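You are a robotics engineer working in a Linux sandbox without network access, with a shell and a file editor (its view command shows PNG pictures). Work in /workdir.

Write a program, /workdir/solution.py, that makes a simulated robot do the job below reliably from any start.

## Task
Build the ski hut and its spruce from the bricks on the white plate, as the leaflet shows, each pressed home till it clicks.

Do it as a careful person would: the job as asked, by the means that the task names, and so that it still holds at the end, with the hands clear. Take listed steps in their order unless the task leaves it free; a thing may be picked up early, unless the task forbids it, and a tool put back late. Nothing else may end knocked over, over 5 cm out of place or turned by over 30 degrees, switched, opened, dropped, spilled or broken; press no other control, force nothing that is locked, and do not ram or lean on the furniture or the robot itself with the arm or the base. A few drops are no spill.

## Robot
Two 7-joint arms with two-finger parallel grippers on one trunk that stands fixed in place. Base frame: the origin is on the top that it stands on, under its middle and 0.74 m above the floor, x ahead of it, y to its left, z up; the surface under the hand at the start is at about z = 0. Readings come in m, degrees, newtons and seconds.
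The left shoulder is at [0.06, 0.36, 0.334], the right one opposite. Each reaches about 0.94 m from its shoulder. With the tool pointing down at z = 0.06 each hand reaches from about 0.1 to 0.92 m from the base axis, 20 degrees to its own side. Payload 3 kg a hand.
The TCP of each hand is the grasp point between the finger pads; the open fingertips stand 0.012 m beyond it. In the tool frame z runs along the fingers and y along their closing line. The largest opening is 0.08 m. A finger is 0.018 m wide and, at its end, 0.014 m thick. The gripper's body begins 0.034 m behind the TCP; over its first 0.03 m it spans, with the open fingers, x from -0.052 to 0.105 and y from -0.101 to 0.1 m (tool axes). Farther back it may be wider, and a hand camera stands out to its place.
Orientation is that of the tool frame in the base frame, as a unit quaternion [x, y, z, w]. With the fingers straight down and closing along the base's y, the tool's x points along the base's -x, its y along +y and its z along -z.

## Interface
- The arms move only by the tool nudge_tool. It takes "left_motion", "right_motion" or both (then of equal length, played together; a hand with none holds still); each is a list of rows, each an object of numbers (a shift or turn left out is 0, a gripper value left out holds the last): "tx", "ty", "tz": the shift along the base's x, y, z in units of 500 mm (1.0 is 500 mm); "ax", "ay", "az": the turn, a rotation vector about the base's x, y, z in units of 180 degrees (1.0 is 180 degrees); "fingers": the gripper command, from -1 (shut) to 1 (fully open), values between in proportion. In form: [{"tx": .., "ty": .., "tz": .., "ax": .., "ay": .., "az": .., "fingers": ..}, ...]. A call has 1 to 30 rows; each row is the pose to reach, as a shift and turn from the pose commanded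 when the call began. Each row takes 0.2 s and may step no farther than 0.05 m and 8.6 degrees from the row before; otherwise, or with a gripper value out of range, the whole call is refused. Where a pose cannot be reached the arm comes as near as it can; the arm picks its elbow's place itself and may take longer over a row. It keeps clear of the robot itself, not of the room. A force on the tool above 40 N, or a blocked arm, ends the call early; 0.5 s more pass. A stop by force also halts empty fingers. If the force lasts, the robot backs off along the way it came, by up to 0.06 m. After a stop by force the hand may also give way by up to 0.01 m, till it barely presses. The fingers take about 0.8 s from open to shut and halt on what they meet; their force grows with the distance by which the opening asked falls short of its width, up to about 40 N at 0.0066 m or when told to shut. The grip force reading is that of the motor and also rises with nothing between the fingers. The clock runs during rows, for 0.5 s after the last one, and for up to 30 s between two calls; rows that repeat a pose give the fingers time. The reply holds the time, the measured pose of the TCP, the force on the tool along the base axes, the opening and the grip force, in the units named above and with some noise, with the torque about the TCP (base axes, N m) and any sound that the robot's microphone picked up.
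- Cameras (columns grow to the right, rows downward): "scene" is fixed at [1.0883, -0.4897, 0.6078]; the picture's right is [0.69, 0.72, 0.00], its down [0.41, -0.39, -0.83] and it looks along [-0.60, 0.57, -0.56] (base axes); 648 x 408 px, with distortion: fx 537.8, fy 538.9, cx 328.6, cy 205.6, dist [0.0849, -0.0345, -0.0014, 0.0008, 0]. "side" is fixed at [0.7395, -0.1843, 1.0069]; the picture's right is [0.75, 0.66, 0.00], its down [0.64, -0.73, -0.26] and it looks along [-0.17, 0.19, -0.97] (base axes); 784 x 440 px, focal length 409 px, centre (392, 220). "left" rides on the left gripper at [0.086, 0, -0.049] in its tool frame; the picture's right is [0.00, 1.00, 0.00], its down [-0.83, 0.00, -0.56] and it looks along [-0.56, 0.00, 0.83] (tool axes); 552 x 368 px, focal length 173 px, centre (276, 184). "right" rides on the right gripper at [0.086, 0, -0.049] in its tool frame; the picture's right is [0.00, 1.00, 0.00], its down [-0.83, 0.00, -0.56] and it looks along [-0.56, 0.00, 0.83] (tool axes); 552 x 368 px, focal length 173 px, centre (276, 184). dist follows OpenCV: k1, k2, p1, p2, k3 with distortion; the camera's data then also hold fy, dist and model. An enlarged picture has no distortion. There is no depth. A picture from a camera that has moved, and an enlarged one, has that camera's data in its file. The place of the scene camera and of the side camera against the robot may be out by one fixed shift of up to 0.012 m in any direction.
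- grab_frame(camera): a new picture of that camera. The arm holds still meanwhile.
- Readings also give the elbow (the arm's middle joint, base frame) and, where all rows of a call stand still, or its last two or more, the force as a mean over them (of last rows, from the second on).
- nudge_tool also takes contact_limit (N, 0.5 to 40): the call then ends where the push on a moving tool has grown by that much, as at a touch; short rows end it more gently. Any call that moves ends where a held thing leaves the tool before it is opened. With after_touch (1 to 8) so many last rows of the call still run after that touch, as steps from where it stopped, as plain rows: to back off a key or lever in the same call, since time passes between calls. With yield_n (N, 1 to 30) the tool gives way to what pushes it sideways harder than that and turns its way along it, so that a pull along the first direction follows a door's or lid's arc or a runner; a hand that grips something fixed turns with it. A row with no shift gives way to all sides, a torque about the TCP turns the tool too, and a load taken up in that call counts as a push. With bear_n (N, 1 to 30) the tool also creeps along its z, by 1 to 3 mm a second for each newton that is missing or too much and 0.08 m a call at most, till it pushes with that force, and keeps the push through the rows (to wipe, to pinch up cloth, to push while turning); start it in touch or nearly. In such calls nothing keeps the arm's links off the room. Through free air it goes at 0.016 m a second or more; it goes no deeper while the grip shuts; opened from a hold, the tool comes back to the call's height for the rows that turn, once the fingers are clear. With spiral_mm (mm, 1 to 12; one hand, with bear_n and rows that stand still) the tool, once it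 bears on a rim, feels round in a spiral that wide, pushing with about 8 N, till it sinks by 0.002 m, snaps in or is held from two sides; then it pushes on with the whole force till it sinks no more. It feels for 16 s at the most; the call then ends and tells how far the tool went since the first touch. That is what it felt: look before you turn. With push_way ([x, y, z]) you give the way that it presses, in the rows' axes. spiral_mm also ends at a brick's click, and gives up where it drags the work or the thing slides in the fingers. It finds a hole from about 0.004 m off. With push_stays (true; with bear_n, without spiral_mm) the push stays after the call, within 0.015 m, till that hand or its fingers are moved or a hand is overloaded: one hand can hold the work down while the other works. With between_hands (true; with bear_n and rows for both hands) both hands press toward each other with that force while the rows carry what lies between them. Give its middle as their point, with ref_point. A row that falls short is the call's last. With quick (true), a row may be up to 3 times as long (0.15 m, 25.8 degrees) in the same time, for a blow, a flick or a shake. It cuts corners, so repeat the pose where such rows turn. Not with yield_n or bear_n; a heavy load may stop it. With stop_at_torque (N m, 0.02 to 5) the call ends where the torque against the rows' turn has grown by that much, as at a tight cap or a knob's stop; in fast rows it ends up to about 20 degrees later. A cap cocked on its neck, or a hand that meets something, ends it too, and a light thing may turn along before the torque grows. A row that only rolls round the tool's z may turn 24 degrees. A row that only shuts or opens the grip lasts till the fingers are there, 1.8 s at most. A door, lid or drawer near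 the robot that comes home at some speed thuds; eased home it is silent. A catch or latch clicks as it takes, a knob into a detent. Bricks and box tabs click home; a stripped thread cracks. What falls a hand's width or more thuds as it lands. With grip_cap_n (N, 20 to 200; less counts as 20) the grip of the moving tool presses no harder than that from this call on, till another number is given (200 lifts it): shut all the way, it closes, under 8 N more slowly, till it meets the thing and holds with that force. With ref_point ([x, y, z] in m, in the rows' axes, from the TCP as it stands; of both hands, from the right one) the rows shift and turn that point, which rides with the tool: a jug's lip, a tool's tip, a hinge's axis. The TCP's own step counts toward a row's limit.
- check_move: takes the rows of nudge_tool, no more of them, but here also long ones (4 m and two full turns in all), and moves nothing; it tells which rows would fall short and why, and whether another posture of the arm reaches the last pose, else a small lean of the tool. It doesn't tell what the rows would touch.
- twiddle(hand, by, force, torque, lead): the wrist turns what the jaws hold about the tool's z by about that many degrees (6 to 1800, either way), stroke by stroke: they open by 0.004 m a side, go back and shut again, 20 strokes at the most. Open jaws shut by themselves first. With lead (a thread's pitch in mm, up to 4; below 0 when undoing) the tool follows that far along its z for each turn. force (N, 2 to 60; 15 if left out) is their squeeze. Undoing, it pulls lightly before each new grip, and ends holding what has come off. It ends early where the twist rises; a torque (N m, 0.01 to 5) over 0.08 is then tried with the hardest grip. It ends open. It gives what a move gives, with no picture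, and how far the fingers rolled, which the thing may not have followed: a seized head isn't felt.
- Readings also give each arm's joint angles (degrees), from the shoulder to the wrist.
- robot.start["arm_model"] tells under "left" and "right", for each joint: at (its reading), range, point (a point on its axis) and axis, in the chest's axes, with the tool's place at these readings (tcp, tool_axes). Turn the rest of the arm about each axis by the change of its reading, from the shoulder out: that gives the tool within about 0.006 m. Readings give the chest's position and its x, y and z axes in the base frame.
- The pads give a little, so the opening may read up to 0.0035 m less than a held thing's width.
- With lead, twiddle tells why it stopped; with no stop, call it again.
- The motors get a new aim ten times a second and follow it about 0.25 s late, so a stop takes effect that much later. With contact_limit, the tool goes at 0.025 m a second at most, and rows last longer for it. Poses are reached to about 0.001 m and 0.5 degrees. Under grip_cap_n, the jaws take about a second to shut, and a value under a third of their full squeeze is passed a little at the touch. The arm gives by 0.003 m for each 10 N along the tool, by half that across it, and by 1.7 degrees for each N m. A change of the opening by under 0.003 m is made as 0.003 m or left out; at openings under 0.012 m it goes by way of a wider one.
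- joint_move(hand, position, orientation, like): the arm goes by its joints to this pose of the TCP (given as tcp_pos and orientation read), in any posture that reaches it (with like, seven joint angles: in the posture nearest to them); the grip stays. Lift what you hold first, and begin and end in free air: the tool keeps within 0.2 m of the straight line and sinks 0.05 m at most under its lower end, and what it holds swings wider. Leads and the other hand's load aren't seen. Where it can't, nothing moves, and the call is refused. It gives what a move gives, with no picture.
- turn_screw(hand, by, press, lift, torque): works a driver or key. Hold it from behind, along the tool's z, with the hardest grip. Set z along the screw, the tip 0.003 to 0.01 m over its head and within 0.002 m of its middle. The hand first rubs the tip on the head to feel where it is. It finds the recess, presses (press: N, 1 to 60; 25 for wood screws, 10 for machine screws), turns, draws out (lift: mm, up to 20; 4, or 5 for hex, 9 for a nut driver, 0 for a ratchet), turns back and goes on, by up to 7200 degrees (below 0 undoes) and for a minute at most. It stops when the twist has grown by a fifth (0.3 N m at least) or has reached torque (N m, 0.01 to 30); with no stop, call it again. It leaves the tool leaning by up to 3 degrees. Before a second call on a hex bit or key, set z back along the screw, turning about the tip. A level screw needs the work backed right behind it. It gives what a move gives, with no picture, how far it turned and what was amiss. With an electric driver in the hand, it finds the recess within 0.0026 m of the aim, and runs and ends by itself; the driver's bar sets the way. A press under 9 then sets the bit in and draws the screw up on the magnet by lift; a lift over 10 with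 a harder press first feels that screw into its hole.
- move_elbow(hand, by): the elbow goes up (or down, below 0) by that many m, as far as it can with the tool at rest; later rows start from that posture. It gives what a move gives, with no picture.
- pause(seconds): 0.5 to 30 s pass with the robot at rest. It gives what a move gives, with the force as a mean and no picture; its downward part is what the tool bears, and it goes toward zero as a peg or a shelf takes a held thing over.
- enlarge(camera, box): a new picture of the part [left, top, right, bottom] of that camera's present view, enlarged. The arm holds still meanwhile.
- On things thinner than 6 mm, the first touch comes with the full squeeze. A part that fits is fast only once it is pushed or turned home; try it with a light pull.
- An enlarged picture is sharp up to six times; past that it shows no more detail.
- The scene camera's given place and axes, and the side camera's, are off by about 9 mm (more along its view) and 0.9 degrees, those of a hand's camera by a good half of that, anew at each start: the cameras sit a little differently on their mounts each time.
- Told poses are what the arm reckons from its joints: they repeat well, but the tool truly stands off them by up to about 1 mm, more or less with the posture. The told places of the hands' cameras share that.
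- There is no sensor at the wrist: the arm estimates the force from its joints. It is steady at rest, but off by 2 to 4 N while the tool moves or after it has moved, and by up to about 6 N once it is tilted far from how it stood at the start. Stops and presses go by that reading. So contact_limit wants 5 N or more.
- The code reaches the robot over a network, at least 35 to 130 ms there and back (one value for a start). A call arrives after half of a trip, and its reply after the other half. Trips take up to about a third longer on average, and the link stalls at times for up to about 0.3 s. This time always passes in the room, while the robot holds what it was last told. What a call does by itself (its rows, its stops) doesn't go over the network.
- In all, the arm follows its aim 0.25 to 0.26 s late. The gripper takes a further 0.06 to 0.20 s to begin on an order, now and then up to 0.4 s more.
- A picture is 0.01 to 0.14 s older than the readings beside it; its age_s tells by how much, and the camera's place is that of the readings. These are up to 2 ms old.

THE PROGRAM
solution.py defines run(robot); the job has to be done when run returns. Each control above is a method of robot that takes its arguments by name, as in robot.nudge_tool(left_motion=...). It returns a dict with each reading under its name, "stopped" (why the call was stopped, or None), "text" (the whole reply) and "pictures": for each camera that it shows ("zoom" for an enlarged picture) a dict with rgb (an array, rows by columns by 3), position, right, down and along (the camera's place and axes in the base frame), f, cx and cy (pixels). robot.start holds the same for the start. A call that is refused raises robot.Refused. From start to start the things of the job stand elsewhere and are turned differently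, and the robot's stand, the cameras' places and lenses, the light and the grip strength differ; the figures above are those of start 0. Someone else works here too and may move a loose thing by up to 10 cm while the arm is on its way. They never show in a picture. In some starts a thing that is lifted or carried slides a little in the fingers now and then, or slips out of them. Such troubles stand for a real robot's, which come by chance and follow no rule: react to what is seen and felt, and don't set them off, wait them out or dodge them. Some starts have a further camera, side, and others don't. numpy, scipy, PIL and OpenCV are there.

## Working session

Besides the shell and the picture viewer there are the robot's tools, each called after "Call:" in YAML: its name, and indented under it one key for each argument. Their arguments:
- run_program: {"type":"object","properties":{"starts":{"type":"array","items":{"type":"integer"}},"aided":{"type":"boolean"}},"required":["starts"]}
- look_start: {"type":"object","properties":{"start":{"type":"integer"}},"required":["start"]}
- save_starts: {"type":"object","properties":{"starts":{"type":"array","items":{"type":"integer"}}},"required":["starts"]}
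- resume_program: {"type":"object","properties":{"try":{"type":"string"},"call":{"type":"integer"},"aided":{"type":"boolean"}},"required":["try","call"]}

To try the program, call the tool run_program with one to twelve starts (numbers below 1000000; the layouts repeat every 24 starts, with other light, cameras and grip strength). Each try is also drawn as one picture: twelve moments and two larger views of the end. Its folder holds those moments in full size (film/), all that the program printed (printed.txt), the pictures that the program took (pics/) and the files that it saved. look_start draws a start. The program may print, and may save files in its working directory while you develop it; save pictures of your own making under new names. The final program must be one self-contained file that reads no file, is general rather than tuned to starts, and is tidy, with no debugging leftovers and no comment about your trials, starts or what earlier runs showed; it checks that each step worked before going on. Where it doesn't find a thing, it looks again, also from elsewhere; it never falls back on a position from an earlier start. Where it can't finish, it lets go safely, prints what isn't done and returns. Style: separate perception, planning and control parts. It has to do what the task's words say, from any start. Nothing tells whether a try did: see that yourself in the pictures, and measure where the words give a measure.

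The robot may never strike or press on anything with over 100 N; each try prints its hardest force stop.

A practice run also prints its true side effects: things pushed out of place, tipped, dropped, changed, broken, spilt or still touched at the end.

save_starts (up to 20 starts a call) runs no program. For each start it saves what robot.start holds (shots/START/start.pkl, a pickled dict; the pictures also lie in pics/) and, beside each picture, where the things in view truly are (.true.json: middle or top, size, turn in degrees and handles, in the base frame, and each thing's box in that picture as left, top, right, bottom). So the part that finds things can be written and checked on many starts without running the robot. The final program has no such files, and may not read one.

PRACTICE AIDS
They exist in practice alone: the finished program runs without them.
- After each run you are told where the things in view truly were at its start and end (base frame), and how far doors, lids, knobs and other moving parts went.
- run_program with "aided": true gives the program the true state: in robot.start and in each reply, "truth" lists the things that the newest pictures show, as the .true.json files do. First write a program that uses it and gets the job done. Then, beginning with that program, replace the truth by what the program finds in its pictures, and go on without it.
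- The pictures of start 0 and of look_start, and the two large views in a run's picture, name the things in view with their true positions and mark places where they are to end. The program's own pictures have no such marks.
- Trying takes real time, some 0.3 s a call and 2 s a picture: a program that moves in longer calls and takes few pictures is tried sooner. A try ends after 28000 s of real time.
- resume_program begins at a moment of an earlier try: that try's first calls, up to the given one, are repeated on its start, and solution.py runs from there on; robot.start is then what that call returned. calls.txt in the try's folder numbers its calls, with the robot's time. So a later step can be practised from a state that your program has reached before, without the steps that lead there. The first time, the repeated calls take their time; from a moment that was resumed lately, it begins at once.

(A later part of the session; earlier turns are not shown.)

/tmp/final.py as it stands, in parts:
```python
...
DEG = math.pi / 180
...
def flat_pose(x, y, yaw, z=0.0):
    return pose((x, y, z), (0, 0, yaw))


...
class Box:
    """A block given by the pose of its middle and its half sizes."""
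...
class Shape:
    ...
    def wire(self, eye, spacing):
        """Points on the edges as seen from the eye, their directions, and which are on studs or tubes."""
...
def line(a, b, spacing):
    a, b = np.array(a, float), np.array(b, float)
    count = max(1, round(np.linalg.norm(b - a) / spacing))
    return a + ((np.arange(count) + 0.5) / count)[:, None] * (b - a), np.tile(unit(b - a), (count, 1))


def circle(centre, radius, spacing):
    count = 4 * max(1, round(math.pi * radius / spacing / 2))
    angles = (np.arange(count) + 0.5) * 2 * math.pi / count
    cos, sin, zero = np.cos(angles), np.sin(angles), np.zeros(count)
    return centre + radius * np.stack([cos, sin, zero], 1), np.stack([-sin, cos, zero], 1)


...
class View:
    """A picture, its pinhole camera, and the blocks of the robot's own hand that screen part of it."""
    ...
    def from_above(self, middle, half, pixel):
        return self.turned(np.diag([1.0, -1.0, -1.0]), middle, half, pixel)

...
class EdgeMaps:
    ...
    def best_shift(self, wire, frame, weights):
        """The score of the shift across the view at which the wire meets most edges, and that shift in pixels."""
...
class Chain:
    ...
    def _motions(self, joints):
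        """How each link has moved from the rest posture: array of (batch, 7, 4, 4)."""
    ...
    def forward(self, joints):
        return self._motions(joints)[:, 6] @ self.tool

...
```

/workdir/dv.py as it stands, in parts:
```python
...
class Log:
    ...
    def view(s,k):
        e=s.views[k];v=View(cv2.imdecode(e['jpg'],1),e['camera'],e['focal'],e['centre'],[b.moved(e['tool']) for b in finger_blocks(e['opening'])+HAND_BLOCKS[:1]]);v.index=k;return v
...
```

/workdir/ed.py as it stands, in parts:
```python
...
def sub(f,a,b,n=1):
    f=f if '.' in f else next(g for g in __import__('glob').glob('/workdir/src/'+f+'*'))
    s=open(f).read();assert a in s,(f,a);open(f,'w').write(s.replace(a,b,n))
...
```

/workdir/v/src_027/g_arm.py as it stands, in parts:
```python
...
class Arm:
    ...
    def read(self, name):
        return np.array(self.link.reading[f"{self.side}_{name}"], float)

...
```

```bash
cd /workdir && cat src/c1_view.py src/c2_room.py
```

```text
# ======================================================================================
# Perception: pictures and the fitting of wire models
# ======================================================================================

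def camera_pose(picture):
    """The camera's frame as the robot tells it: x right, y down, z along the view."""
    camera = np.eye(4)
    axes = np.array([picture["right"], picture["down"], picture["along"]], float).T
    camera[:3, :3] = Rotation.from_matrix(axes).as_matrix()
    camera[:3, 3] = picture["position"]
    return camera


class View:
    """A picture, its pinhole camera, and the blocks of the robot's own hand that screen part of it."""

    def __init__(self, rgb, camera, focal, centre, screens=()):
        self.rgb, self.camera, self.focal, self.centre = rgb, camera, focal, np.array(centre, float)
        self.screens = list(screens)
        self.size = np.array(rgb.shape[1::-1])
        self._tensor = None

    @staticmethod
    def of(picture, correction=np.eye(4), screens=()):
        rgb, focal = np.ascontiguousarray(picture["rgb"], np.uint8), picture["f"]
        centre = np.array([picture["cx"], picture["cy"]]) - 0.5
        if "dist" in picture:
            ideal = np.array([[focal, 0, centre[0]], [0, focal, centre[1]], [0, 0, 1]])
            real = ideal.copy()
            real[1, 1] = picture.get("fy", focal)
            rgb = cv2.undistort(rgb, real, np.array(picture["dist"], float), None, ideal)
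        return View(rgb, camera_pose(picture) @ correction, focal, centre, screens)

    @property
    def eye(self):
        return self.camera[:3, 3]

    def project(self, points):
        local = (np.asarray(points) - self.eye) @ self.camera[:3, :3]
        return self.centre + self.focal * local[..., :2] / np.maximum(local[..., 2:], 1e-4)

    def shows(self, points, border=2):
        pixels = self.project(points)
        return ((pixels >= border) & (pixels <= self.size - 1 - border)).all(-1)

    def pixel_size(self, point):
        """How wide a pixel is at that point."""
        return (point - self.eye) @ self.camera[:3, 2] / self.focal

    def turned(self, axes, middle, half, pixel):
        """The view as a camera with these axes would have it: a window round `middle`, true to scale at its depth."""
        count = 2 * np.ceil(np.broadcast_to(half, 2) / pixel).astype(int) + 1
        corner = middle - axes[:, :2] @ (count // 2) * pixel
        lens = np.array([[self.focal, 0, self.centre[0]], [0, self.focal, self.centre[1]], [0, 0, 1]])
        mapping = lens @ self.camera[:3, :3].T @ np.column_stack([axes[:, :2] * pixel, corner - self.eye])
        rgb = cv2.warpPerspective(self.rgb, mapping, tuple(count.tolist()),
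                                  flags=cv2.INTER_LINEAR | cv2.WARP_INVERSE_MAP, borderMode=cv2.BORDER_REPLICATE)
        camera, (x, y, depth) = pose(self.eye), (corner - self.eye) @ axes / pixel
        camera[:3, :3] = axes
        return View(rgb, camera, depth, (-x, -y))

    def from_above(self, middle, half, pixel):
        return self.turned(np.diag([1.0, -1.0, -1.0]), middle, half, pixel)

    def facing(self, middle, half, pixel):
        along = unit(middle - self.eye)
        right = unit(np.cross(self.camera[:3, 1], along))
        return self.turned(np.column_stack([right, np.cross(along, right), along]), middle, half, pixel)

    def on_level(self, pixels, level):
        pixels = np.asarray(pixels, float)
        rays = np.concatenate([(pixels - self.centre) / self.focal, np.ones(pixels.shape[:-1] + (1,))], -1)
        rays = rays @ self.camera[:3, :3].T
        return self.eye + rays * (level - self.eye[2]) / rays[..., 2:]

    @property
    def tensor(self):
        """Products of the colour gradients (xx, xy, yy), in units of the picture's grain."""
        if self._tensor is None:
            image = cv2.GaussianBlur(self.rgb.astype(np.float32), (0, 0), 0.8)
            gx, gy = (cv2.Scharr(image, -1, dx, 1 - dx, scale=1 / 32) for dx in (1, 0))
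            tensor = np.stack([(gx * gx).sum(2), (gx * gy).sum(2), (gy * gy).sum(2)], 2)
            grain = np.percentile((tensor[..., 0] + tensor[..., 2])[::3, ::3], 35)
            self._tensor = tensor / np.float32(np.clip(grain, 0.4, 6.0))
        return self._tensor

    def without(self, bricks):
        """The view with the edges wiped out that these bricks account for."""
        view, kept = copy.copy(self), np.ones(self.rgb.shape[:2], np.uint8)
        bricks = [brick for brick in bricks if self.shows(brick.skin).any()]
        if bricks:
            width = max(2, round(0.6 * MM / self.pixel_size(bricks[0].middle)))
            pixels, normals = Wire.of(bricks, np.eye(4), self, spacing=0.7 * MM).draw(np.eye(4), self)
            offset, credit = nearest_edges(self, pixels, normals, width)
            met, (x, y), votes = (credit > 0.25) & (np.abs(offset) < width), np.rint(pixels).astype(int).T, np.zeros(kept.shape)
            np.add.at(votes, (y, x), met - 0.6)
            met &= cv2.GaussianBlur(votes, (0, 0), 5 * width)[y, x] > 0
            for pixel in np.rint(pixels + normals * offset[:, None])[met]:
                cv2.circle(kept, pixel.astype(int), width, 0, -1)
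        view._tensor = self.tensor * kept[..., None]
        return view


def edge_strength(tensor, normal):
    """How strongly the colour changes along the normals, and how strongly across them."""
    nx, ny = normal[..., 0], normal[..., 1]
    through = np.maximum(tensor[..., 0] * nx * nx + 2 * tensor[..., 1] * nx * ny + tensor[..., 2] * ny * ny, 0)
    return np.sqrt(through), np.sqrt(np.maximum(tensor[..., 0] + tensor[..., 2] - through, 0))


def edge_credit(through, across):
    """0 to 1: how clearly there is an edge that runs the expected way."""
    excess = np.maximum(through - 1.5 * across - 1.0, 0)
    return excess / (excess + 2.5)


@dataclass
class Wire:
    """Sample points of a model's visible edges, in the model's frame."""
    points: np.ndarray
    ways: np.ndarray
    on_stud: np.ndarray
    in_sight: float = 1.0       # the share of the edges that face the eye which the picture shows

    @staticmethod
    def of(model, frame, view, screens=(), spacing=1.6 * MM):
        """`model` is a list of bricks in `frame`; `screens` are bricks or blocks that may hide it."""
        eye = apply(invert(frame), view.eye)
        pieces = []
        for brick in model:
            points, ways, on_stud = brick.shape.wire(apply(invert(brick.pose), eye), spacing)
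            pieces.append((apply(brick.pose, points), ways @ brick.pose[:3, :3].T, on_stud))
        wire = Wire(*(np.concatenate(column) for column in zip(*pieces)))
        wire = wire.only(np.abs((unit(wire.points - eye) * wire.ways).sum(1)) < 0.94).behind(model, eye)
        facing = len(wire.points)
        wire = wire.only(view.shows(apply(frame, wire.points), border=4))
        wire = wire.behind([screen.moved(invert(frame)) for screen in [*screens, *view.screens]], eye)
        wire.in_sight = len(wire.points) / max(facing, 1)
        return wire

    def only(self, chosen):
        return Wire(self.points[chosen], self.ways[chosen], self.on_stud[chosen])

    def behind(self, screens, eye):
        """What is left to see behind the screens."""
        wire = self
        for screen in screens:
            wire = wire.only(~hides(screen, eye, wire.points))
        return wire

    def draw(self, frame, view):
        """Where the points fall in the view, and the edges' normals there."""
        pixels = view.project(apply(frame, self.points))
        along = unit(view.project(apply(frame, self.points + 0.1 * MM * self.ways)) - pixels)
        return pixels, along[:, ::-1] * (1, -1)

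    def weights(self, frame, view, spacing):
        """For each point, one over the number of points that crowd together with it in the view."""
        spots = view.project(apply(frame, self.points)) * view.pixel_size(frame[:3, 3]) / spacing
        return 1 / np.maximum(1 - np.linalg.norm(spots[:, None] - spots, axis=2), 0).sum(1)


def hides(screen, eye, points):
    if isinstance(screen, Box):
        return screen.hides(eye, points)
    inward = invert(screen.pose)
    return screen.shape.hides(apply(inward, eye), apply(inward, points))


def nearest_edges(view, pixels, normals, reach):
    """For each pixel, the offset along its normal to the likeliest edge, and that edge's credit."""
    if not len(pixels):
        return np.zeros((2, 0))
    span = int(math.ceil(reach)) + 1
    steps = np.arange(-span, span + 1)
    spots = (pixels[:, None] + normals[:, None] * steps[:, None]).astype(np.float32)
    through, across = edge_strength(cv2.remap(view.tensor, spots, None, cv2.INTER_LINEAR), normals[:, None])
    before, here, after = through[:, :-2], through[:, 1:-1], through[:, 2:]
    credit = edge_credit(here, across[:, 1:-1]) * ((here >= before) & (here > after))
    offset = steps[1:-1] + 0.5 * (after - before) / np.maximum(2 * here - before - after, 1e-6)
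    best = (credit * here ** 0.3 * np.exp(-np.minimum((offset / reach) ** 2, 9))).argmax(1)
    rows = np.arange(len(pixels))
    return np.clip(offset[rows, best], -span, span), credit[rows, best]


def pixel_slopes(view, points, normals):
    """How far each point's picture moves along its normal as the point moves in space."""
    local = (points - view.eye) @ view.camera[:3, :3]
    depth = local[:, 2:]
    slopes = np.hstack([normals, -(normals * local[:, :2]).sum(1, keepdims=True) / depth])
    return (slopes * view.focal / depth) @ view.camera[:3, :3].T


@dataclass
class Fit:
    pose: np.ndarray
    wire: Wire
    support: np.ndarray         # for each point of the wire, 0 to 1: how well the picture bears it out

    def share(self, chosen=slice(None)):
        return float(self.support[chosen].mean()) if self.support[chosen].size else 0.0

    @property
    def quality(self):
        """0 to 1: how well studs and body are borne out; with few points in sight, either counts for less."""
        groups = self.wire.on_stud, ~self.wire.on_stud
        weights = [min(group.sum(), 20) for group in groups]
        return sum(weight * self.share(group) for weight, group in zip(weights, groups)) / max(sum(weights), 20)


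ON_TABLE = np.array([1.0, 1.0, 1.5 * MM, 0.2 * DEG, 0.2 * DEG, 9.0])


def refine(view, model, start, screens=(), freedom=ON_TABLE, reaches=(1.6, 1.2, 0.8, 0.6, 0.45, 0.35), axes=np.eye(3)):
    """Moves the model from `start` onto the picture's edges.

    `freedom` is the spread that its shifts along and turns about `axes` may have; `reaches` are
    the distances in mm within which edges are sought, round by round.
    """
    frame, moved = start.copy(), np.zeros(6)
    scale = view.pixel_size(start[:3, 3])
    for turn, reach in enumerate(reaches):
        if turn in (0, 3):
            wire = Wire.of(model, frame, view, screens, spacing=max(1.6 * MM, 3 * scale))
            if len(wire.points) < 12:
                return Fit(frame, wire, np.zeros(len(wire.points)))
        reach = max(reach * MM / scale, 1.3)
        pixels, normals = wire.draw(frame, view)
        offset, credit = nearest_edges(view, pixels, normals, reach)
        points = apply(frame, wire.points)
        slopes = pixel_slopes(view, points, normals)
        slopes = np.hstack([slopes @ axes, np.cross(points - frame[:3, 3], slopes) @ axes])
        step = np.zeros(6)
        for _ in range(4):
            weight = 0.3 * credit / (1 + ((offset - slopes @ step) / (0.45 * reach)) ** 2) ** 2
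            step = np.linalg.solve(slopes.T @ (slopes * weight[:, None]) + np.diag(freedom ** -2),
                                   slopes.T @ (weight * offset) - moved * freedom ** -2)
        moved += step
        frame[:3, 3] += axes @ step[:3]
        frame[:3, :3] = pose(rotvec=axes @ step[3:])[:3, :3] @ frame[:3, :3]
    return Fit(frame, wire, support_of(view, wire, frame))


def support_of(view, wire, frame):
    tolerance = max(0.45 * MM / view.pixel_size(frame[:3, 3]), 1.2)
    offset, credit = nearest_edges(view, *wire.draw(frame, view), tolerance)
    return np.minimum(1.6 * credit, 1) * np.exp(-(offset / tolerance) ** 4)


class EdgeMaps:
    """A view's edges, sorted by direction and spread a little, for trying all shifts within `reach` pixels at once."""
    BINS = 12

    def __init__(self, view, reach):
        self.view, self.reach, maps = view, reach, []
        for angle in np.arange(self.BINS) * math.pi / self.BINS:
            normal = np.array([math.cos(angle), math.sin(angle)], np.float32)
            credit = cv2.GaussianBlur(edge_credit(*edge_strength(view.tensor, normal)), (0, 0), 1.0)
            maps.append(np.pad(credit - 0.6 * cv2.blur(credit, (9, 9)), reach))
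        self.windows = np.lib.stride_tricks.sliding_window_view(np.array(maps), (2 * reach + 1,) * 2, axis=(1, 2))

    def best_shift(self, wire, frame, weights):
        """The score of the shift across the view at which the wire meets most edges, and that shift in pixels."""
        pixels, normals = wire.draw(frame, self.view)
        bins = np.rint(np.arctan2(normals[:, 1], normals[:, 0]) * self.BINS / math.pi).astype(int) % self.BINS
        x, y = np.rint(pixels).astype(int).clip(0, self.view.size - 1).T
        scores = np.tensordot(np.float32(weights), self.windows[bins, y, x], 1)
        shift = np.array(np.unravel_index(scores.argmax(), scores.shape))[::-1] - self.reach
        return float(scores.max()), self.view.camera[:3, :2] @ shift


def search(view, model, guesses, reach, screens=(), pixel=0.7 * MM, keep=1):
    """Slides each guessed pose over the level by up to `reach`; gives the best as (score, pose)."""
    corners = np.concatenate([brick.bulk.moved(guess).corners() for brick in model for guess in guesses])
    middle = (corners.min(0) + corners.max(0)) / 2
    if view.eye[2] < corners[:, 2].max() + 5 * MM:
        middle[2] = corners[:, 2].min()
    shadow = view.on_level(view.project(corners), middle[2])
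    half = np.minimum(np.abs(shadow - middle).max(0)[:2], 0.16) + reach + 4 * MM
    maps = EdgeMaps(view.from_above(middle, half, pixel), int(reach / pixel))
    found = []
    for guess in guesses:
        wire = Wire.of(model, guess, view, screens, spacing=3 * MM)
        score, shift = maps.best_shift(wire, guess, 1 / np.maximum(np.bincount(wire.on_stud, minlength=2), 20)[wire.on_stud * 1])
        found.append((score, shifted(guess, shift * pixel)))
    return sorted(found, key=lambda entry: -entry[0])[:keep]


# ======================================================================================
# Perception: what stands in the way
# ======================================================================================

AREA = ((-0.15, -0.75), (1.25, 0.85))       # the part of the base plane that is searched
LEAFLET_SIZE, LEAFLET_LEAN = (0.42, 0.297), 30 * DEG
LEAFLET_PRINT = """
.####.......................
.####.......................
.+..++.+..#+.++#+.+.#++..+#.
..+++.............+.....+...
..+....##..+#+...###...+#...
.++++..++...+#+..+#+...##...
..+++..+++...++..++++..+++..
............................
+...+++.+.#+...#+...+##...#.
.++.....+....+....+.........
.+#+...++...++...+++#+.++#+.
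.###...##...###+.####.+###+.
.++++..+++..++++.+++#..++#+.
...+..........+....++.......
....+#....+........+++......
..+.#....+##+......###+##...
.++++...+#####.....###+##...
.####+..+#####.....#+#+##...
.++++.....++#......#+#+##...
...+........+......++++++...
"""


def outline(view, solids, grow=0):
    """A mask of the pixels that the bricks or blocks cover."""
    mask = np.zeros(view.rgb.shape[:2], np.uint8)
    for solid in solids:
        if isinstance(solid, Box):
            corners = surface_points([solid], 0.1)
        else:
            corners = apply(solid.pose, np.vstack([solid.shape.corners, solid.shape.crown]))
        corners = corners[(corners - view.eye) @ view.camera[:3, 2] > 0.01]
        if len(corners) > 2:
            cv2.fillConvexPoly(mask, cv2.convexHull(np.rint(view.project(corners)).astype(np.int32)), 1)
    return cv2.dilate(mask, np.ones((2 * grow + 1,) * 2, np.uint8)) > 0


def stack_levels(views, layers, levels, cell):
    """Lays one value picture per view onto each level; gives the sums as (level, x, y)."""
    xs, ys = (np.arange(low, high, cell) for low, high in zip(*AREA))
    volume = np.zeros((len(levels), len(xs), len(ys)), np.float32)
    for view, layer in zip(views, layers):
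        for k, level in enumerate(levels):
            pixels = view.project(grid(xs, ys, [level])).reshape(len(xs), len(ys), 2).astype(np.float32)
            volume[k] += cv2.remap(layer.astype(np.float32), pixels.clip(-9, 9999), None, cv2.INTER_LINEAR)
    return volume


def find_leaflet(views):
    """The pose of the middle of the leaflet's foot (y points behind it), found by the pattern of its print."""
    cell = 7.5 * MM
    ink = np.array([[{".": 0, "+": 0.5, "#": 1}[c] for c in row] for row in LEAFLET_PRINT.split()])
    weights = (ink - ink.mean()).ravel() / np.abs(ink - ink.mean()).sum()
    rows, columns = ink.shape
    up = (rows - 0.5 - np.arange(rows)) * LEAFLET_SIZE[1] / rows
    sideways = (np.arange(columns) + 0.5 - columns / 2) * LEAFLET_SIZE[0] / columns
    spots = grid(up * math.sin(LEAFLET_LEAN), sideways)[:, ::-1]
    spot_level = np.repeat(np.arange(rows), columns)
    layers = []
    for view in views:
        bright = cv2.GaussianBlur(view.rgb.min(2).astype(np.float32), (0, 0), 1.5) + 5
        paper = cv2.morphologyEx(bright, cv2.MORPH_CLOSE, np.ones((35, 35), np.uint8))
        pale = cv2.blur(view.rgb.min(2) / (view.rgb.max(2) + 1.0), (25, 25)) > 0.62
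        dark = np.minimum(1 - bright / paper, 0.6)
        layers.append((dark - cv2.blur(dark, (45, 45))) * pale * ~outline(view, view.screens, 3))
    volume = stack_levels(views, layers, 0.005 + up * math.cos(LEAFLET_LEAN), cell)
    pad = int(0.3 / cell)
    padded, (nx, ny) = np.pad(volume, ((0, 0), (pad, pad), (pad, pad))), volume.shape[1:]

    def turned(yaw):
        return spots @ flat_pose(0, 0, yaw)[:2, :2].T / cell

    def coarse(yaw):
        scores = np.zeros((nx, ny), np.float32)
        for (i, j), k, weight in zip(np.rint(turned(yaw)).astype(int) + pad, spot_level, weights):
            scores += np.float32(weight) * padded[k, i:i + nx, j:j + ny]
        return scores.max(), *np.unravel_index(scores.argmax(), scores.shape), yaw

    def fine(i, j, yaw):
        return weights @ ndimage.map_coordinates(volume, [spot_level, *(turned(yaw) + (i, j)).T], order=1), i, j, yaw

    best = max(coarse(yaw) for yaw in np.arange(0, 360, 4) * DEG)
    steps = np.linspace(-1, 1, 7)
    _, i, j, yaw = max(fine(*(best[1:] + step)) for step in grid(steps, steps, 3 * DEG * steps))
    return flat_pose(AREA[0][0] + i * cell, AREA[0][1] + j * cell, yaw)


def leaflet_blocks(foot):
    """The leaning sheet and the stand behind it."""
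    (width, length), half = LEAFLET_SIZE, LEAFLET_SIZE[0] / 2 + 5 * MM
    sheet = foot @ pose((0, 0, 5 * MM), (-LEAFLET_LEAN, 0, 0))
    return [Box.between((-half, -3 * MM, -0.01), (half, 0.02, length + 5 * MM), sheet),
            Box.between((-width / 2, 0.1, 0), (width / 2, 0.2, 0.14), foot)]


def find_bins(views, screens):
    """Blocks round whatever stands on the table and is blue from every side."""
    cell, height, flare = 0.008, 0.115, 0.009
    masks, blue = [~outline(view, [*view.screens, *screens], 3) for view in views], []
    for view, mask in zip(views, masks):
        r, g, b = np.moveaxis(view.rgb.astype(np.float32), 2, 0)
        found = cv2.morphologyEx(np.uint8((b > 1.7 * r + 8) & (b > 1.15 * g)), cv2.MORPH_OPEN, np.ones((3, 3), np.uint8))
        found = cv2.morphologyEx(found, cv2.MORPH_CLOSE, np.ones((9, 9), np.uint8))
        for contour in cv2.findContours(found, cv2.RETR_EXTERNAL, cv2.CHAIN_APPROX_SIMPLE)[0]:
            cv2.fillConvexPoly(found, cv2.convexHull(contour), 1)
        blue.append(found * mask)
    votes, seen = (stack_levels(views, layers, (0.005, 0.05, 0.09), cell) for layers in (blue, masks))
    labels, count = ndimage.label((votes >= 0.7 * seen - 0.05).all(0) & (votes.sum(0) > 3.5))
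    blocks = []
    for label in range(1, count + 1):
        cells = np.argwhere(labels == label)
        if len(cells) >= 30:
            middle, size, angle = cv2.minAreaRect((cells * cell + AREA[0]).astype(np.float32))
            blocks.append(Box(flat_pose(*middle, angle * DEG, height / 2), np.array([*size, height]) / 2 + (flare, flare, 0)))
    return blocks
```

```bash
cd /workdir && rm -rf v/src_pre_tidy && cp -r src v/src_pre_tidy && sed -n 78,100p src/d_kin.py && sed -n 99,125p src/c3_bricks.py && awk 'length>120{print FILENAME":"FNR": "$0}' src/*.py
```

```text
        steps = np.zeros(turns.shape[:2] + (4, 4))
        steps[..., :3, :3] = Rotation.from_rotvec(turns.reshape(-1, 3)).as_matrix().reshape(-1, 7, 3, 3)
        steps[..., :3, 3] = self.points - np.einsum("njab,jb->nja", steps[..., :3, :3], self.points)
        steps[..., 3, 3] = 1
        for j in range(1, 7):
            steps[:, j] = steps[:, j - 1] @ steps[:, j]
        return steps

    def forward(self, joints):
        return self._motions(joints)[:, 6] @ self.tool

    def balls(self, joints):
        motions = self._motions(joints)[:, self.ball_link]
        return np.einsum("nkab,kb->nka", motions[..., :3, :3], self.ball_centre) + motions[..., :3, 3]

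    def _guess(self, tools):
        """A posture with the arm in one upright plane and the hand turned about as wanted."""
        wrist = tools[:, :3, 3] - 0.207 * tools[:, :3, 2] - self.shoulder
        heading = np.arctan2(wrist[:, 1], wrist[:, 0])
        out = np.hypot(wrist[:, 0], wrist[:, 1]) - 0.088
        span = np.clip(np.hypot(out, wrist[:, 2]), 0.22, 0.70)
        upper, fore = 0.3266, 0.3928
        bend = np.arccos((span ** 2 - upper ** 2 - fore ** 2) / (2 * upper * fore)) + 26.8 * DEG


def colour_of(view, brick, others=()):
    """The name of the brick's colour, judged against the wood round it and the other bricks."""
    screens = [other for other in others if hides(other, view.eye, brick.skin).mean() > 0.15]
    inside = ndimage.binary_erosion(outline(view, [brick]), iterations=2) & ~outline(view, screens)
    margin = int(0.02 / view.pixel_size(brick.middle))
    rings = (outline(view, [brick], width * margin) & ~outline(view, [brick, *others], margin // 4) for width in (1, 2, 4))
    around = next((ring for ring in rings if ring.sum() > margin ** 2), None)
    if inside.sum() < 20 or around is None:
        return None
    colours = log_colour(view.rgb[inside]) - np.median(log_colour(view.rgb[around]), 0)
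    vivid = np.linalg.norm(colours[:, 1:] - (-0.08, 0.24), axis=1)
    light, red, blue = np.median(colours[vivid >= np.median(vivid)], 0)
    if red < -0.4:
        return "green"
    if red > 0.75:
        return "red"
    if blue < -0.45:
        return "yellow"
    if red > 0.08:
        return "brown"
    return "white" if brick.shape is FLAT else "grey"


def identify(view, spot, screens=(), shapes=SHAPES, reach=0.016):
    """The upright brick that lies near the spot and in full sight, or None."""
src/b_parts.py:59:         return [frame @ flat_pose(0, 0, yaw) for yaw in np.linspace(0, 2 * math.pi, turns or self.turns, endpoint=False)]
src/b_parts.py:70:             pieces += [line(rim[k - 1], rim[k], spacing) for k in range(4)] if self.edges else [circle((0, 0, 0), x, spacing)]
src/c1_view.py:95:             met, (x, y), votes = (credit > 0.25) & (np.abs(offset) < width), np.rint(pixels).astype(int).T, np.zeros(kept.shape)
src/c1_view.py:284:         score, shift = maps.best_shift(wire, guess, 1 / np.maximum(np.bincount(wire.on_stud, minlength=2), 20)[wire.on_stud * 1])
src/c2_room.py:109:         found = cv2.morphologyEx(np.uint8((b > 1.7 * r + 8) & (b > 1.15 * g)), cv2.MORPH_OPEN, np.ones((3, 3), np.uint8))
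src/c2_room.py:121:             blocks.append(Box(flat_pose(*middle, angle * DEG, height / 2), np.array([*size, height]) / 2 + (flare, flare, 0)))
src/c3_bricks.py:24:         self.seen = View(free, view.camera, view.focal, view.centre).from_above(middle, half, self.CELL).rgb[..., 0] > 250
src/c3_bricks.py:57:         untried, seen = np.pad(np.uint8(self.on_table)[4:-4, 4:-4], 4), np.maximum(cv2.blur(np.float32(self.seen), (41, 41)), 0.1)
src/c3_bricks.py:106:     rings = (outline(view, [brick], width * margin) & ~outline(view, [brick, *others], margin // 4) for width in (1, 2, 4))
src/c3_bricks.py:135:                 if (shape, colour) in KINDS and all(screen.bulk.distance(raised(fit.pose, MM)[:3, 3]) > 0.01 for screen in screens):
src/c3_bricks.py:142:     """The best fit of the model within `reach` of the guess, turned by `swing` at most, at one of the `depths` behind it."""
src/c3_bricks.py:153: UNCALIBRATED = np.array([1.0, 1.0, 8 * MM, 1.5 * DEG, 1.5 * DEG, 9.0])          # the plate's freedom before a camera is calibrated
src/c3_bricks.py:155: IN_HAND = np.array([5 * MM, 1 * MM, 1 * MM, 0.4 * DEG, 2 * DEG, 0.6 * DEG])     # that of a held brick, in the tool frame
src/c3_bricks.py:172:     own, *rivals = (outline_support(fit.pose @ pose(step)) for step in grid((0, -PITCH, PITCH), (0, -PITCH, PITCH), [0]))
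src/c3_bricks.py:174:     return fit.quality > PASSABLE and evidence > 0 and all((rival - PASSABLE).sum() < 1.2 * evidence + 3 for rival in rivals)
src/c3_bricks.py:230:     fallen = [brick for spot in spots for kind in kinds for brick in fallen_bricks(view, spot, kind, known) if not (upright and brick.stands)]
src/e_plan.py:20:         blocks += [Post.between((-r, -r, 0), (r, r, top), foot) for r, top in ((0.072, 0.04), (0.066, 0.1), (0.059, 0.25))]
src/e_plan.py:29:         tops = [apply(brick.pose, brick.shape.crown) if lean_of(brick.pose) < 8 * DEG else brick.skin for brick in bricks]
src/e_plan.py:55:             for blocks, low, span, margin in ((HAND_BLOCKS, low_body, 0.17, 5 * MM), (fingers, low_tip, 0.09, 0.6 * MM)):
src/e_plan.py:79:             inner = [tool for tool in leg if min(np.linalg.norm((tool - other)[:2, 3]) for other in (start, end)) > 0.07]
src/e_plan.py:88:         sidesteps = [(reach * math.cos(a), reach * math.sin(a), 0) for reach in (0.11, 0.22) for a in np.arange(8) * 45 * DEG]
src/e_plan.py:131:     return [pose(start[:3, 3] + t * shift, (0, 0, heading + t * turn)) @ pose(rotvec=first + t * (last - first)) @ FINGERS_DOWN
src/e_plan.py:148: BARRED, MOST_SHUNTS = 1000.0, 4             # the cost of a seat that no hand gets at, and how often the plate is moved for that
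src/e_plan.py:171:     return Grasp(tool, width, 0.04 * abs(tilt) / DEG + 0.5 * (width > 0.05) + 0.7 * (shape is LONG and offset != 0), hover)
src/e_plan.py:178:         offsets = (-4.5 * MM,) if shape is SLOPE else (0, -0.014, 0.014) if shape is LONG and degrees % 180 == 0 else (0,)
src/e_plan.py:194:     """A way to bear on a brick's top, in its middle or toward its rim: with both fingers shut (0) or one open one (-1, 1)."""
src/e_plan.py:216:     Gives the cost, the brick's pose for a hand that is over the origin and heads along x, and whether it would fall on its head.
src/e_plan.py:229:         drop, at_rest = max(0, -table_room(raised(tools[k], lifts[k]), width)), max(lean_at_rest(k - 2), lean_at_rest(k + 2))
src/e_plan.py:230:         options.append((at_rest + leans[k] + drop / 0.025, raised(tools[k], lifts[k] + drop) @ load.pose, at_rest > 170 * DEG))
src/e_plan.py:243:         upright = tool_pose(apply(brick.pose, shape.centre_of_mass - axis * (axis @ shape.centre_of_mass)), math.atan2(-x, y), 0, math.asin(z))
src/e_plan.py:288:             self.room = around[self.side].room(tools, joints, self.grasp.opening(RELEASE_SLACK if self.at_seat else PICK_SLACK))
src/e_plan.py:290:                 ease = np.array([to_limit / 30, (joints[:, 3].min() - 36 * DEG) / 25, np.abs(joints[:, 5]).min() / 15]) / DEG
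src/e_plan.py:345:             for take in feasible(Hold(put.side, put.grasp, frame).judged(around) for frame in brick.shape.alike(brick.pose)):
src/e_plan.py:353:         return around[take.side].connects(site.rest_pose(take.side), take.entry, take.grasp.opening(PICK_SLACK), floor=site.safe_height())
src/e_plan.py:360:         return self.portable(transfer.brick.moved(invert(take.tool)), take.entry, transfer.put, around) and self.approachable(take, around)
src/e_plan.py:369:         detour = sum(weight * np.linalg.norm(spots - frame[:2, 3], axis=1) for weight, frame in ((1, brick.pose), (1.5, self.site.plate)))
src/e_plan.py:387:         """Yields ways to bear on a brick that the hand can get to; where room is short, the most promising are varied."""
src/e_plan.py:389:             ways = list(itertools.product(around, fingers, np.arange(0, 360, 15) * DEG, np.array([0, 25, -25, 42, 55]) * DEG, [0]))
src/e_plan.py:395:                 ways = [(*way[:2], *self.random.normal(way[2:], spread * np.array([7 * DEG, 7 * DEG, 0.4]))) for way in best * 20]
src/e_plan.py:402:             if put.cost < math.inf and around[take.side].allows(glide(take.tool, put.tool), take.grasp.width, spare=-1 * MM):
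src/e_plan.py:414:         spots = spots[np.argsort(self.site.awkwardness(spots, without) + 2 * np.linalg.norm(spots - tool[:2, 3], axis=1))]
src/e_plan.py:417:             frames += [flat_pose(*spot, heading_of(tool) + turn) @ release for spot, turn in itertools.product(spots[:150], TURNS)]
src/e_plan.py:426:         takes = itertools.islice((take for take in takes if around[take.side].allows([take.tool], take.grasp.width)), 40)
src/e_plan.py:430:         for anyhow, take in itertools.product((False, True), [take for take in takes if self.approachable(take, around)]):
src/e_plan.py:437:         """A transfer that deals with a brick which lies on the assembly: it goes home if it is over its seat, else away."""
src/e_plan.py:447:         """A transfer that draws the plate a little way, if the hand couldn't get at some seat where it lies now; else None."""
src/e_plan.py:456:         patches = [Brick(FLAT, "white", site.plate @ flat_pose(*place * PITCH, 0)) for place in grid((1, 2, 3, -1, -2, -3), (0, 2, -2))]
src/e_plan.py:457:         ways = itertools.product(patches + site.assembly()[:0:-1], np.array([0, 25, -25]) * DEG, before, np.arange(0, 360, 30) * DEG)
src/e_plan.py:478:                     options += [(cost, Transfer(brick, take, put, seat), around) for cost, take, put in self.direct(brick, puts, around)]
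src/e_plan.py:488:         """How hard the open seats would be to fill with the plate in this pose, give or take what it may creep meanwhile."""
src/f_site.py:90:         return [np.min([block.distance(points) for block in blocks], 0) for blocks in (bricks, self.fixtures + self.furniture)]
src/f_site.py:94:         spots = grid(*[np.arange(low, high, 0.03) for low, high in zip(np.min(self.ground, 0), np.max(self.ground, 0))], [0.01])
src/f_site.py:102:         return np.maximum([(0.055 - to_bricks) / 0.03, (0.1 - to_bricks) / 0.2, (0.15 - to_blocks) / 0.07, strain / 0.08], 0).sum(0)
src/f_site.py:105:         """The poses, as steep as `frame`, in which a brick leans with its studs on the rim of a loose one; the handiest first."""
src/f_site.py:109:         frames = [prop.pose @ flat_pose(0, 0, k * 90 * DEG) @ shifted(facing_x, (-prop.shape.half[k % 2] - 2 * MM, 0, 0))
src/f_site.py:110:                   for prop in self.loose if prop.stands and prop.shape is not FLAT for k in range(1 if prop.shape is SLOPE else 4)]
src/f_site.py:127:             shifts = np.outer(np.arange(1, 4 if self.touches_assembly(brick) else 19) * 0.01, (math.cos(angle), math.sin(angle), 0))
src/f_site.py:131:                      for cost, shift, ok in zip(self.awkwardness(spots[:, :2], brick), shifts, np.cumprod(free)) if ok][2::2]
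src/g_arm.py:57:         rows = [dict(zip(("tx", "ty", "tz", "ax", "ay", "az"), np.append(np.divide(shift, 0.5), np.divide(turn, math.pi)).tolist()))
src/g_arm.py:110:         Once in touch, the tool wriggles aside and round by `drag` (x, y, angle). With `ease` the push is taken off at the end.
src/g_arm.py:118:         while self.link.clicks == clicks and self.read("wrist_force")[2] - idle < limit and -ordered[0, 2] < free + 0.024:
src/h_job.py:6: LOOKOUTS = [(0.62, 0.06, -25), (0.25, 0.10, -90)]          # x, y and heading of the left hand; the right one mirrors them
src/h_job.py:65:                     self.crew.travel(arm, tool_pose((x, sense * y, LOOKOUT_HEIGHT), sense * heading * DEG, 20 * DEG), WIDEST)
src/h_job.py:175:             fit = max((locate(view, site.model(), guess, 0.018, 7 * DEG) for guess in guesses), key=lambda fit: fit.quality)
src/h_job.py:186:         for count, arm in enumerate(itertools.chain(self.look_over(site.working), self.tour(LOOKOUTS), self.tour(MORE_LOOKOUTS))):
src/h_job.py:220:         """Brings the list of loose bricks up to date with what this hand's camera sees, with `fallen` also those not upright."""
src/i_build.py:7: SUNK, HOME = 3.3 * MM, 1.4 * MM     # how high over its seat a brick is seen that has begun to take in the studs, and one that is down
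src/i_build.py:56:         site.loose = [other for other in site.loose if not (other.like(brick) and math.dist(other.middle, brick.middle) < 0.02)]
src/i_build.py:70:         turns = 72 if brick.shape is ROUND and not brick.stands else None       # then it doesn't matter where its studs are
src/i_build.py:96:         """Bears on a thing with the ends of the fingers and draws it along till a jolt stops them; gives how far they got."""
src/i_build.py:134:         return bool(self.arm.send([((0, 0, -depth * (k + 1) / rows), (0, 0, 0)) for k in range(rows)], contact_limit=7)["stopped"])
src/i_build.py:188:             if all(around.allows([self.aim(seat, height)], self.arm.opening + wider, spare=0.2 * MM if height else -0.6 * MM)
src/i_build.py:228:         limit = min(PRESS_LIMIT, 1.25 * self.arm.read("grasp_force"))       # more would push the brick up between the pads
src/i_build.py:278:             drag = np.append((1.3 + 0.3 * attempt) * (apply(home, spot) - apply(home @ offset, spot))[:2], -yaw_of(offset))
```

```bash
cd /workdir && cat > /tmp/wrap.py <<'EOF'
import glob,re,ast,tokenize,io
import sys
sys.path.insert(0,'/workdir')
def rep(f,a,b):
    p=glob.glob('/workdir/src/'+f+'*')[0]; s=open(p).read(); assert s.count(a)==1,(f,a,s.count(a)); open(p,'w').write(s.replace(a,b))
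rep('d_','''    def forward(self, joints):
        return self._motions(joints)[:, 6] @ self.tool

''','')
rep('c3','light, red, blue = np','_, red, blue = np')
rep('b_','''        return [frame @ flat_pose(0, 0, yaw) for yaw in np.linspace(0, 2 * math.pi, turns or self.turns, endpoint=False)]''',
'''        yaws = np.linspace(0, 2 * math.pi, turns or self.turns, endpoint=False)
        return [frame @ flat_pose(0, 0, yaw) for yaw in yaws]''')
rep('b_','''            pieces += [line(rim[k - 1], rim[k], spacing) for k in range(4)] if self.edges else [circle((0, 0, 0), x, spacing)]''',
'''            if self.edges:
                pieces += [line(rim[k - 1], rim[k], spacing) for k in range(4)]
            else:
                pieces.append(circle((0, 0, 0), x, spacing))''')
rep('c1','''            met, (x, y), votes = (credit > 0.25) & (np.abs(offset) < width), np.rint(pixels).astype(int).T, np.zeros(kept.shape)''',
'''            met = (credit > 0.25) & (np.abs(offset) < width)
            (x, y), votes = np.rint(pixels).astype(int).T, np.zeros(kept.shape)''')
rep('c1','''        score, shift = maps.best_shift(wire, guess, 1 / np.maximum(np.bincount(wire.on_stud, minlength=2), 20)[wire.on_stud * 1])''',
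'''        weights = 1 / np.maximum(np.bincount(wire.on_stud, minlength=2), 20)[wire.on_stud * 1]
        score, shift = maps.best_shift(wire, guess, weights)''')
rep('c2','''        found = cv2.morphologyEx(np.uint8((b > 1.7 * r + 8) & (b > 1.15 * g)), cv2.MORPH_OPEN, np.ones((3, 3), np.uint8))''',
'''        found = np.uint8((b > 1.7 * r + 8) & (b > 1.15 * g))
        found = cv2.morphologyEx(found, cv2.MORPH_OPEN, np.ones((3, 3), np.uint8))''')
rep('c2','''            blocks.append(Box(flat_pose(*middle, angle * DEG, height / 2), np.array([*size, height]) / 2 + (flare, flare, 0)))''',
'''            half = np.array([*size, height]) / 2 + (flare, flare, 0)
            blocks.append(Box(flat_pose(*middle, angle * DEG, height / 2), half))''')
rep('c3','''        self.seen = View(free, view.camera, view.focal, view.centre).from_above(middle, half, self.CELL).rgb[..., 0] > 250''',
'''        free = View(free, view.camera, view.focal, view.centre).from_above(middle, half, self.CELL)
        self.seen = free.rgb[..., 0] > 250''')
rep('c3','''        untried, seen = np.pad(np.uint8(self.on_table)[4:-4, 4:-4], 4), np.maximum(cv2.blur(np.float32(self.seen), (41, 41)), 0.1)''',
'''        untried = np.pad(np.uint8(self.on_table)[4:-4, 4:-4], 4)
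        seen = np.maximum(cv2.blur(np.float32(self.seen), (41, 41)), 0.1)''')
rep('c3','''    """The best fit of the model within `reach` of the guess, turned by `swing` at most, at one of the `depths` behind it."""''',
'''    """The model's best fit within `reach` of the guess, turned by `swing` at most, at one of the `depths` behind it."""''')
EOF
sed -n 14,30p src/c3_bricks.py; sed -n 150,158p src/c3_bricks.py; sed -n 145,149p src/e_plan.py; sed -n 212,218p src/e_plan.py; sed -n 1,12p src/i_build.py; sed -n 1,12p src/h_job.py; sed -n 106,112p src/g_arm.py
```

```text
class TableMap:
    """A wide picture laid onto the table: where something lies that hasn't the wood's colour."""
    CELL = 2.5 * MM

    def __init__(self, view, screens):
        middle, half = np.array([*view.eye[:2], 0.01]), min(0.55, 1.45 * view.eye[2] + 0.05)
        self.view = view.from_above(middle, half, self.CELL)
        free = np.repeat(np.uint8(255) * ~outline(view, [*screens, *view.screens], grow=2)[..., None], 3, 2)
        free[[0, -1]] = free[:, [0, -1]] = 0
        self.seen = View(free, view.camera, view.focal, view.centre).from_above(middle, half, self.CELL).rgb[..., 0] > 250
        self.colour = log_colour(cv2.GaussianBlur(self.view.rgb, (0, 0), 0.8))
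        self.wood = self._wood()
        light, tint = self.colour[..., 0], np.linalg.norm(self.colour[..., 1:] - self.wood[1:], axis=2)
        rough = cv2.blur(np.abs(light - cv2.GaussianBlur(light, (0, 0), 2)), (5, 5))
        wooden = np.float32(self.seen & (tint < 0.085) & (rough < 0.035) & (light < self.wood[0] + 0.55))
        weight = cv2.blur(wooden, (71, 71))


TUMBLED = np.array([12 * MM] * 3 + [9.0] * 3)                                   # the freedom of a brick that has fallen
UNCALIBRATED = np.array([1.0, 1.0, 8 * MM, 1.5 * DEG, 1.5 * DEG, 9.0])          # the plate's freedom before a camera is calibrated
RESTING = np.array([1.0, 1.0, 3 * MM, 1.5 * DEG, 1.5 * DEG, 9.0])               # that of a brick on top of studs
IN_HAND = np.array([5 * MM, 1 * MM, 1 * MM, 0.4 * DEG, 2 * DEG, 0.6 * DEG])     # that of a held brick, in the tool frame


def locate_bare_plate(view, guess, swing):
TURNS = np.array([0, 45, -45, 90, -90, 135, -135, 180]) * DEG
PINCH_TILTS = np.array([-25, -12, 0, 20, 35, 50]) * DEG
CREEP = 0.7 * MM                            # how far the plate is apt to shift for each brick that is pressed onto it
BARRED, MOST_SHUNTS = 1000.0, 4             # the cost of a seat that no hand gets at, and how often the plate is moved for that


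def best_release(load, width):
    """How to let go of a held brick so that it comes to lie as nearly upright as it can.

    Gives the cost, the brick's pose for a hand that is over the origin and heads along x, and whether it would fall on its head.
    """
    tools = [tool_pose((0, 0, 0), 0, tilt * DEG) for tilt in range(0, 360, 5)]
# ======================================================================================
# Control: handling one brick
# ======================================================================================

PRESS_LIMIT = 35.0          # newtons
SLIDE_FORCE = 7.5           # newtons
SUNK, HOME = 3.3 * MM, 1.4 * MM     # how high over its seat a brick is seen that has begun to take in the studs, and one that is down
EMPTY = 0.02                # fingers that are shut further than this hold no brick


def clear_side(seat, built):
    """The diagonal, in the plate's frame, that leads from the seat away from any bricks beside it."""
# ======================================================================================
# Control: looking over the site
# ======================================================================================

LOOKOUT_HEIGHT = 0.38
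LOOKOUTS = [(0.62, 0.06, -25), (0.25, 0.10, -90)]          # x, y and heading of the left hand; the right one mirrors them
MORE_LOOKOUTS = [(0.30, 0.22, 0), (0.66, 0.22, 40), (0.42, -0.12, -60), (0.50, 0.0, -150)]


class Crew:
    """The two arms at their site: one moves at a time, along planned routes."""


    def press(self, free, limit, drag=None, ease=True):
        """Pushes straight down, `free` of the way through air, till a click is heard or the force reaches `limit`.

        Once in touch, the tool wriggles aside and round by `drag` (x, y, angle). With `ease` the push is taken off at the end.
        """
        start, idle, clicks = self.tool, self.read("wrist_force")[2], self.link.clicks
```

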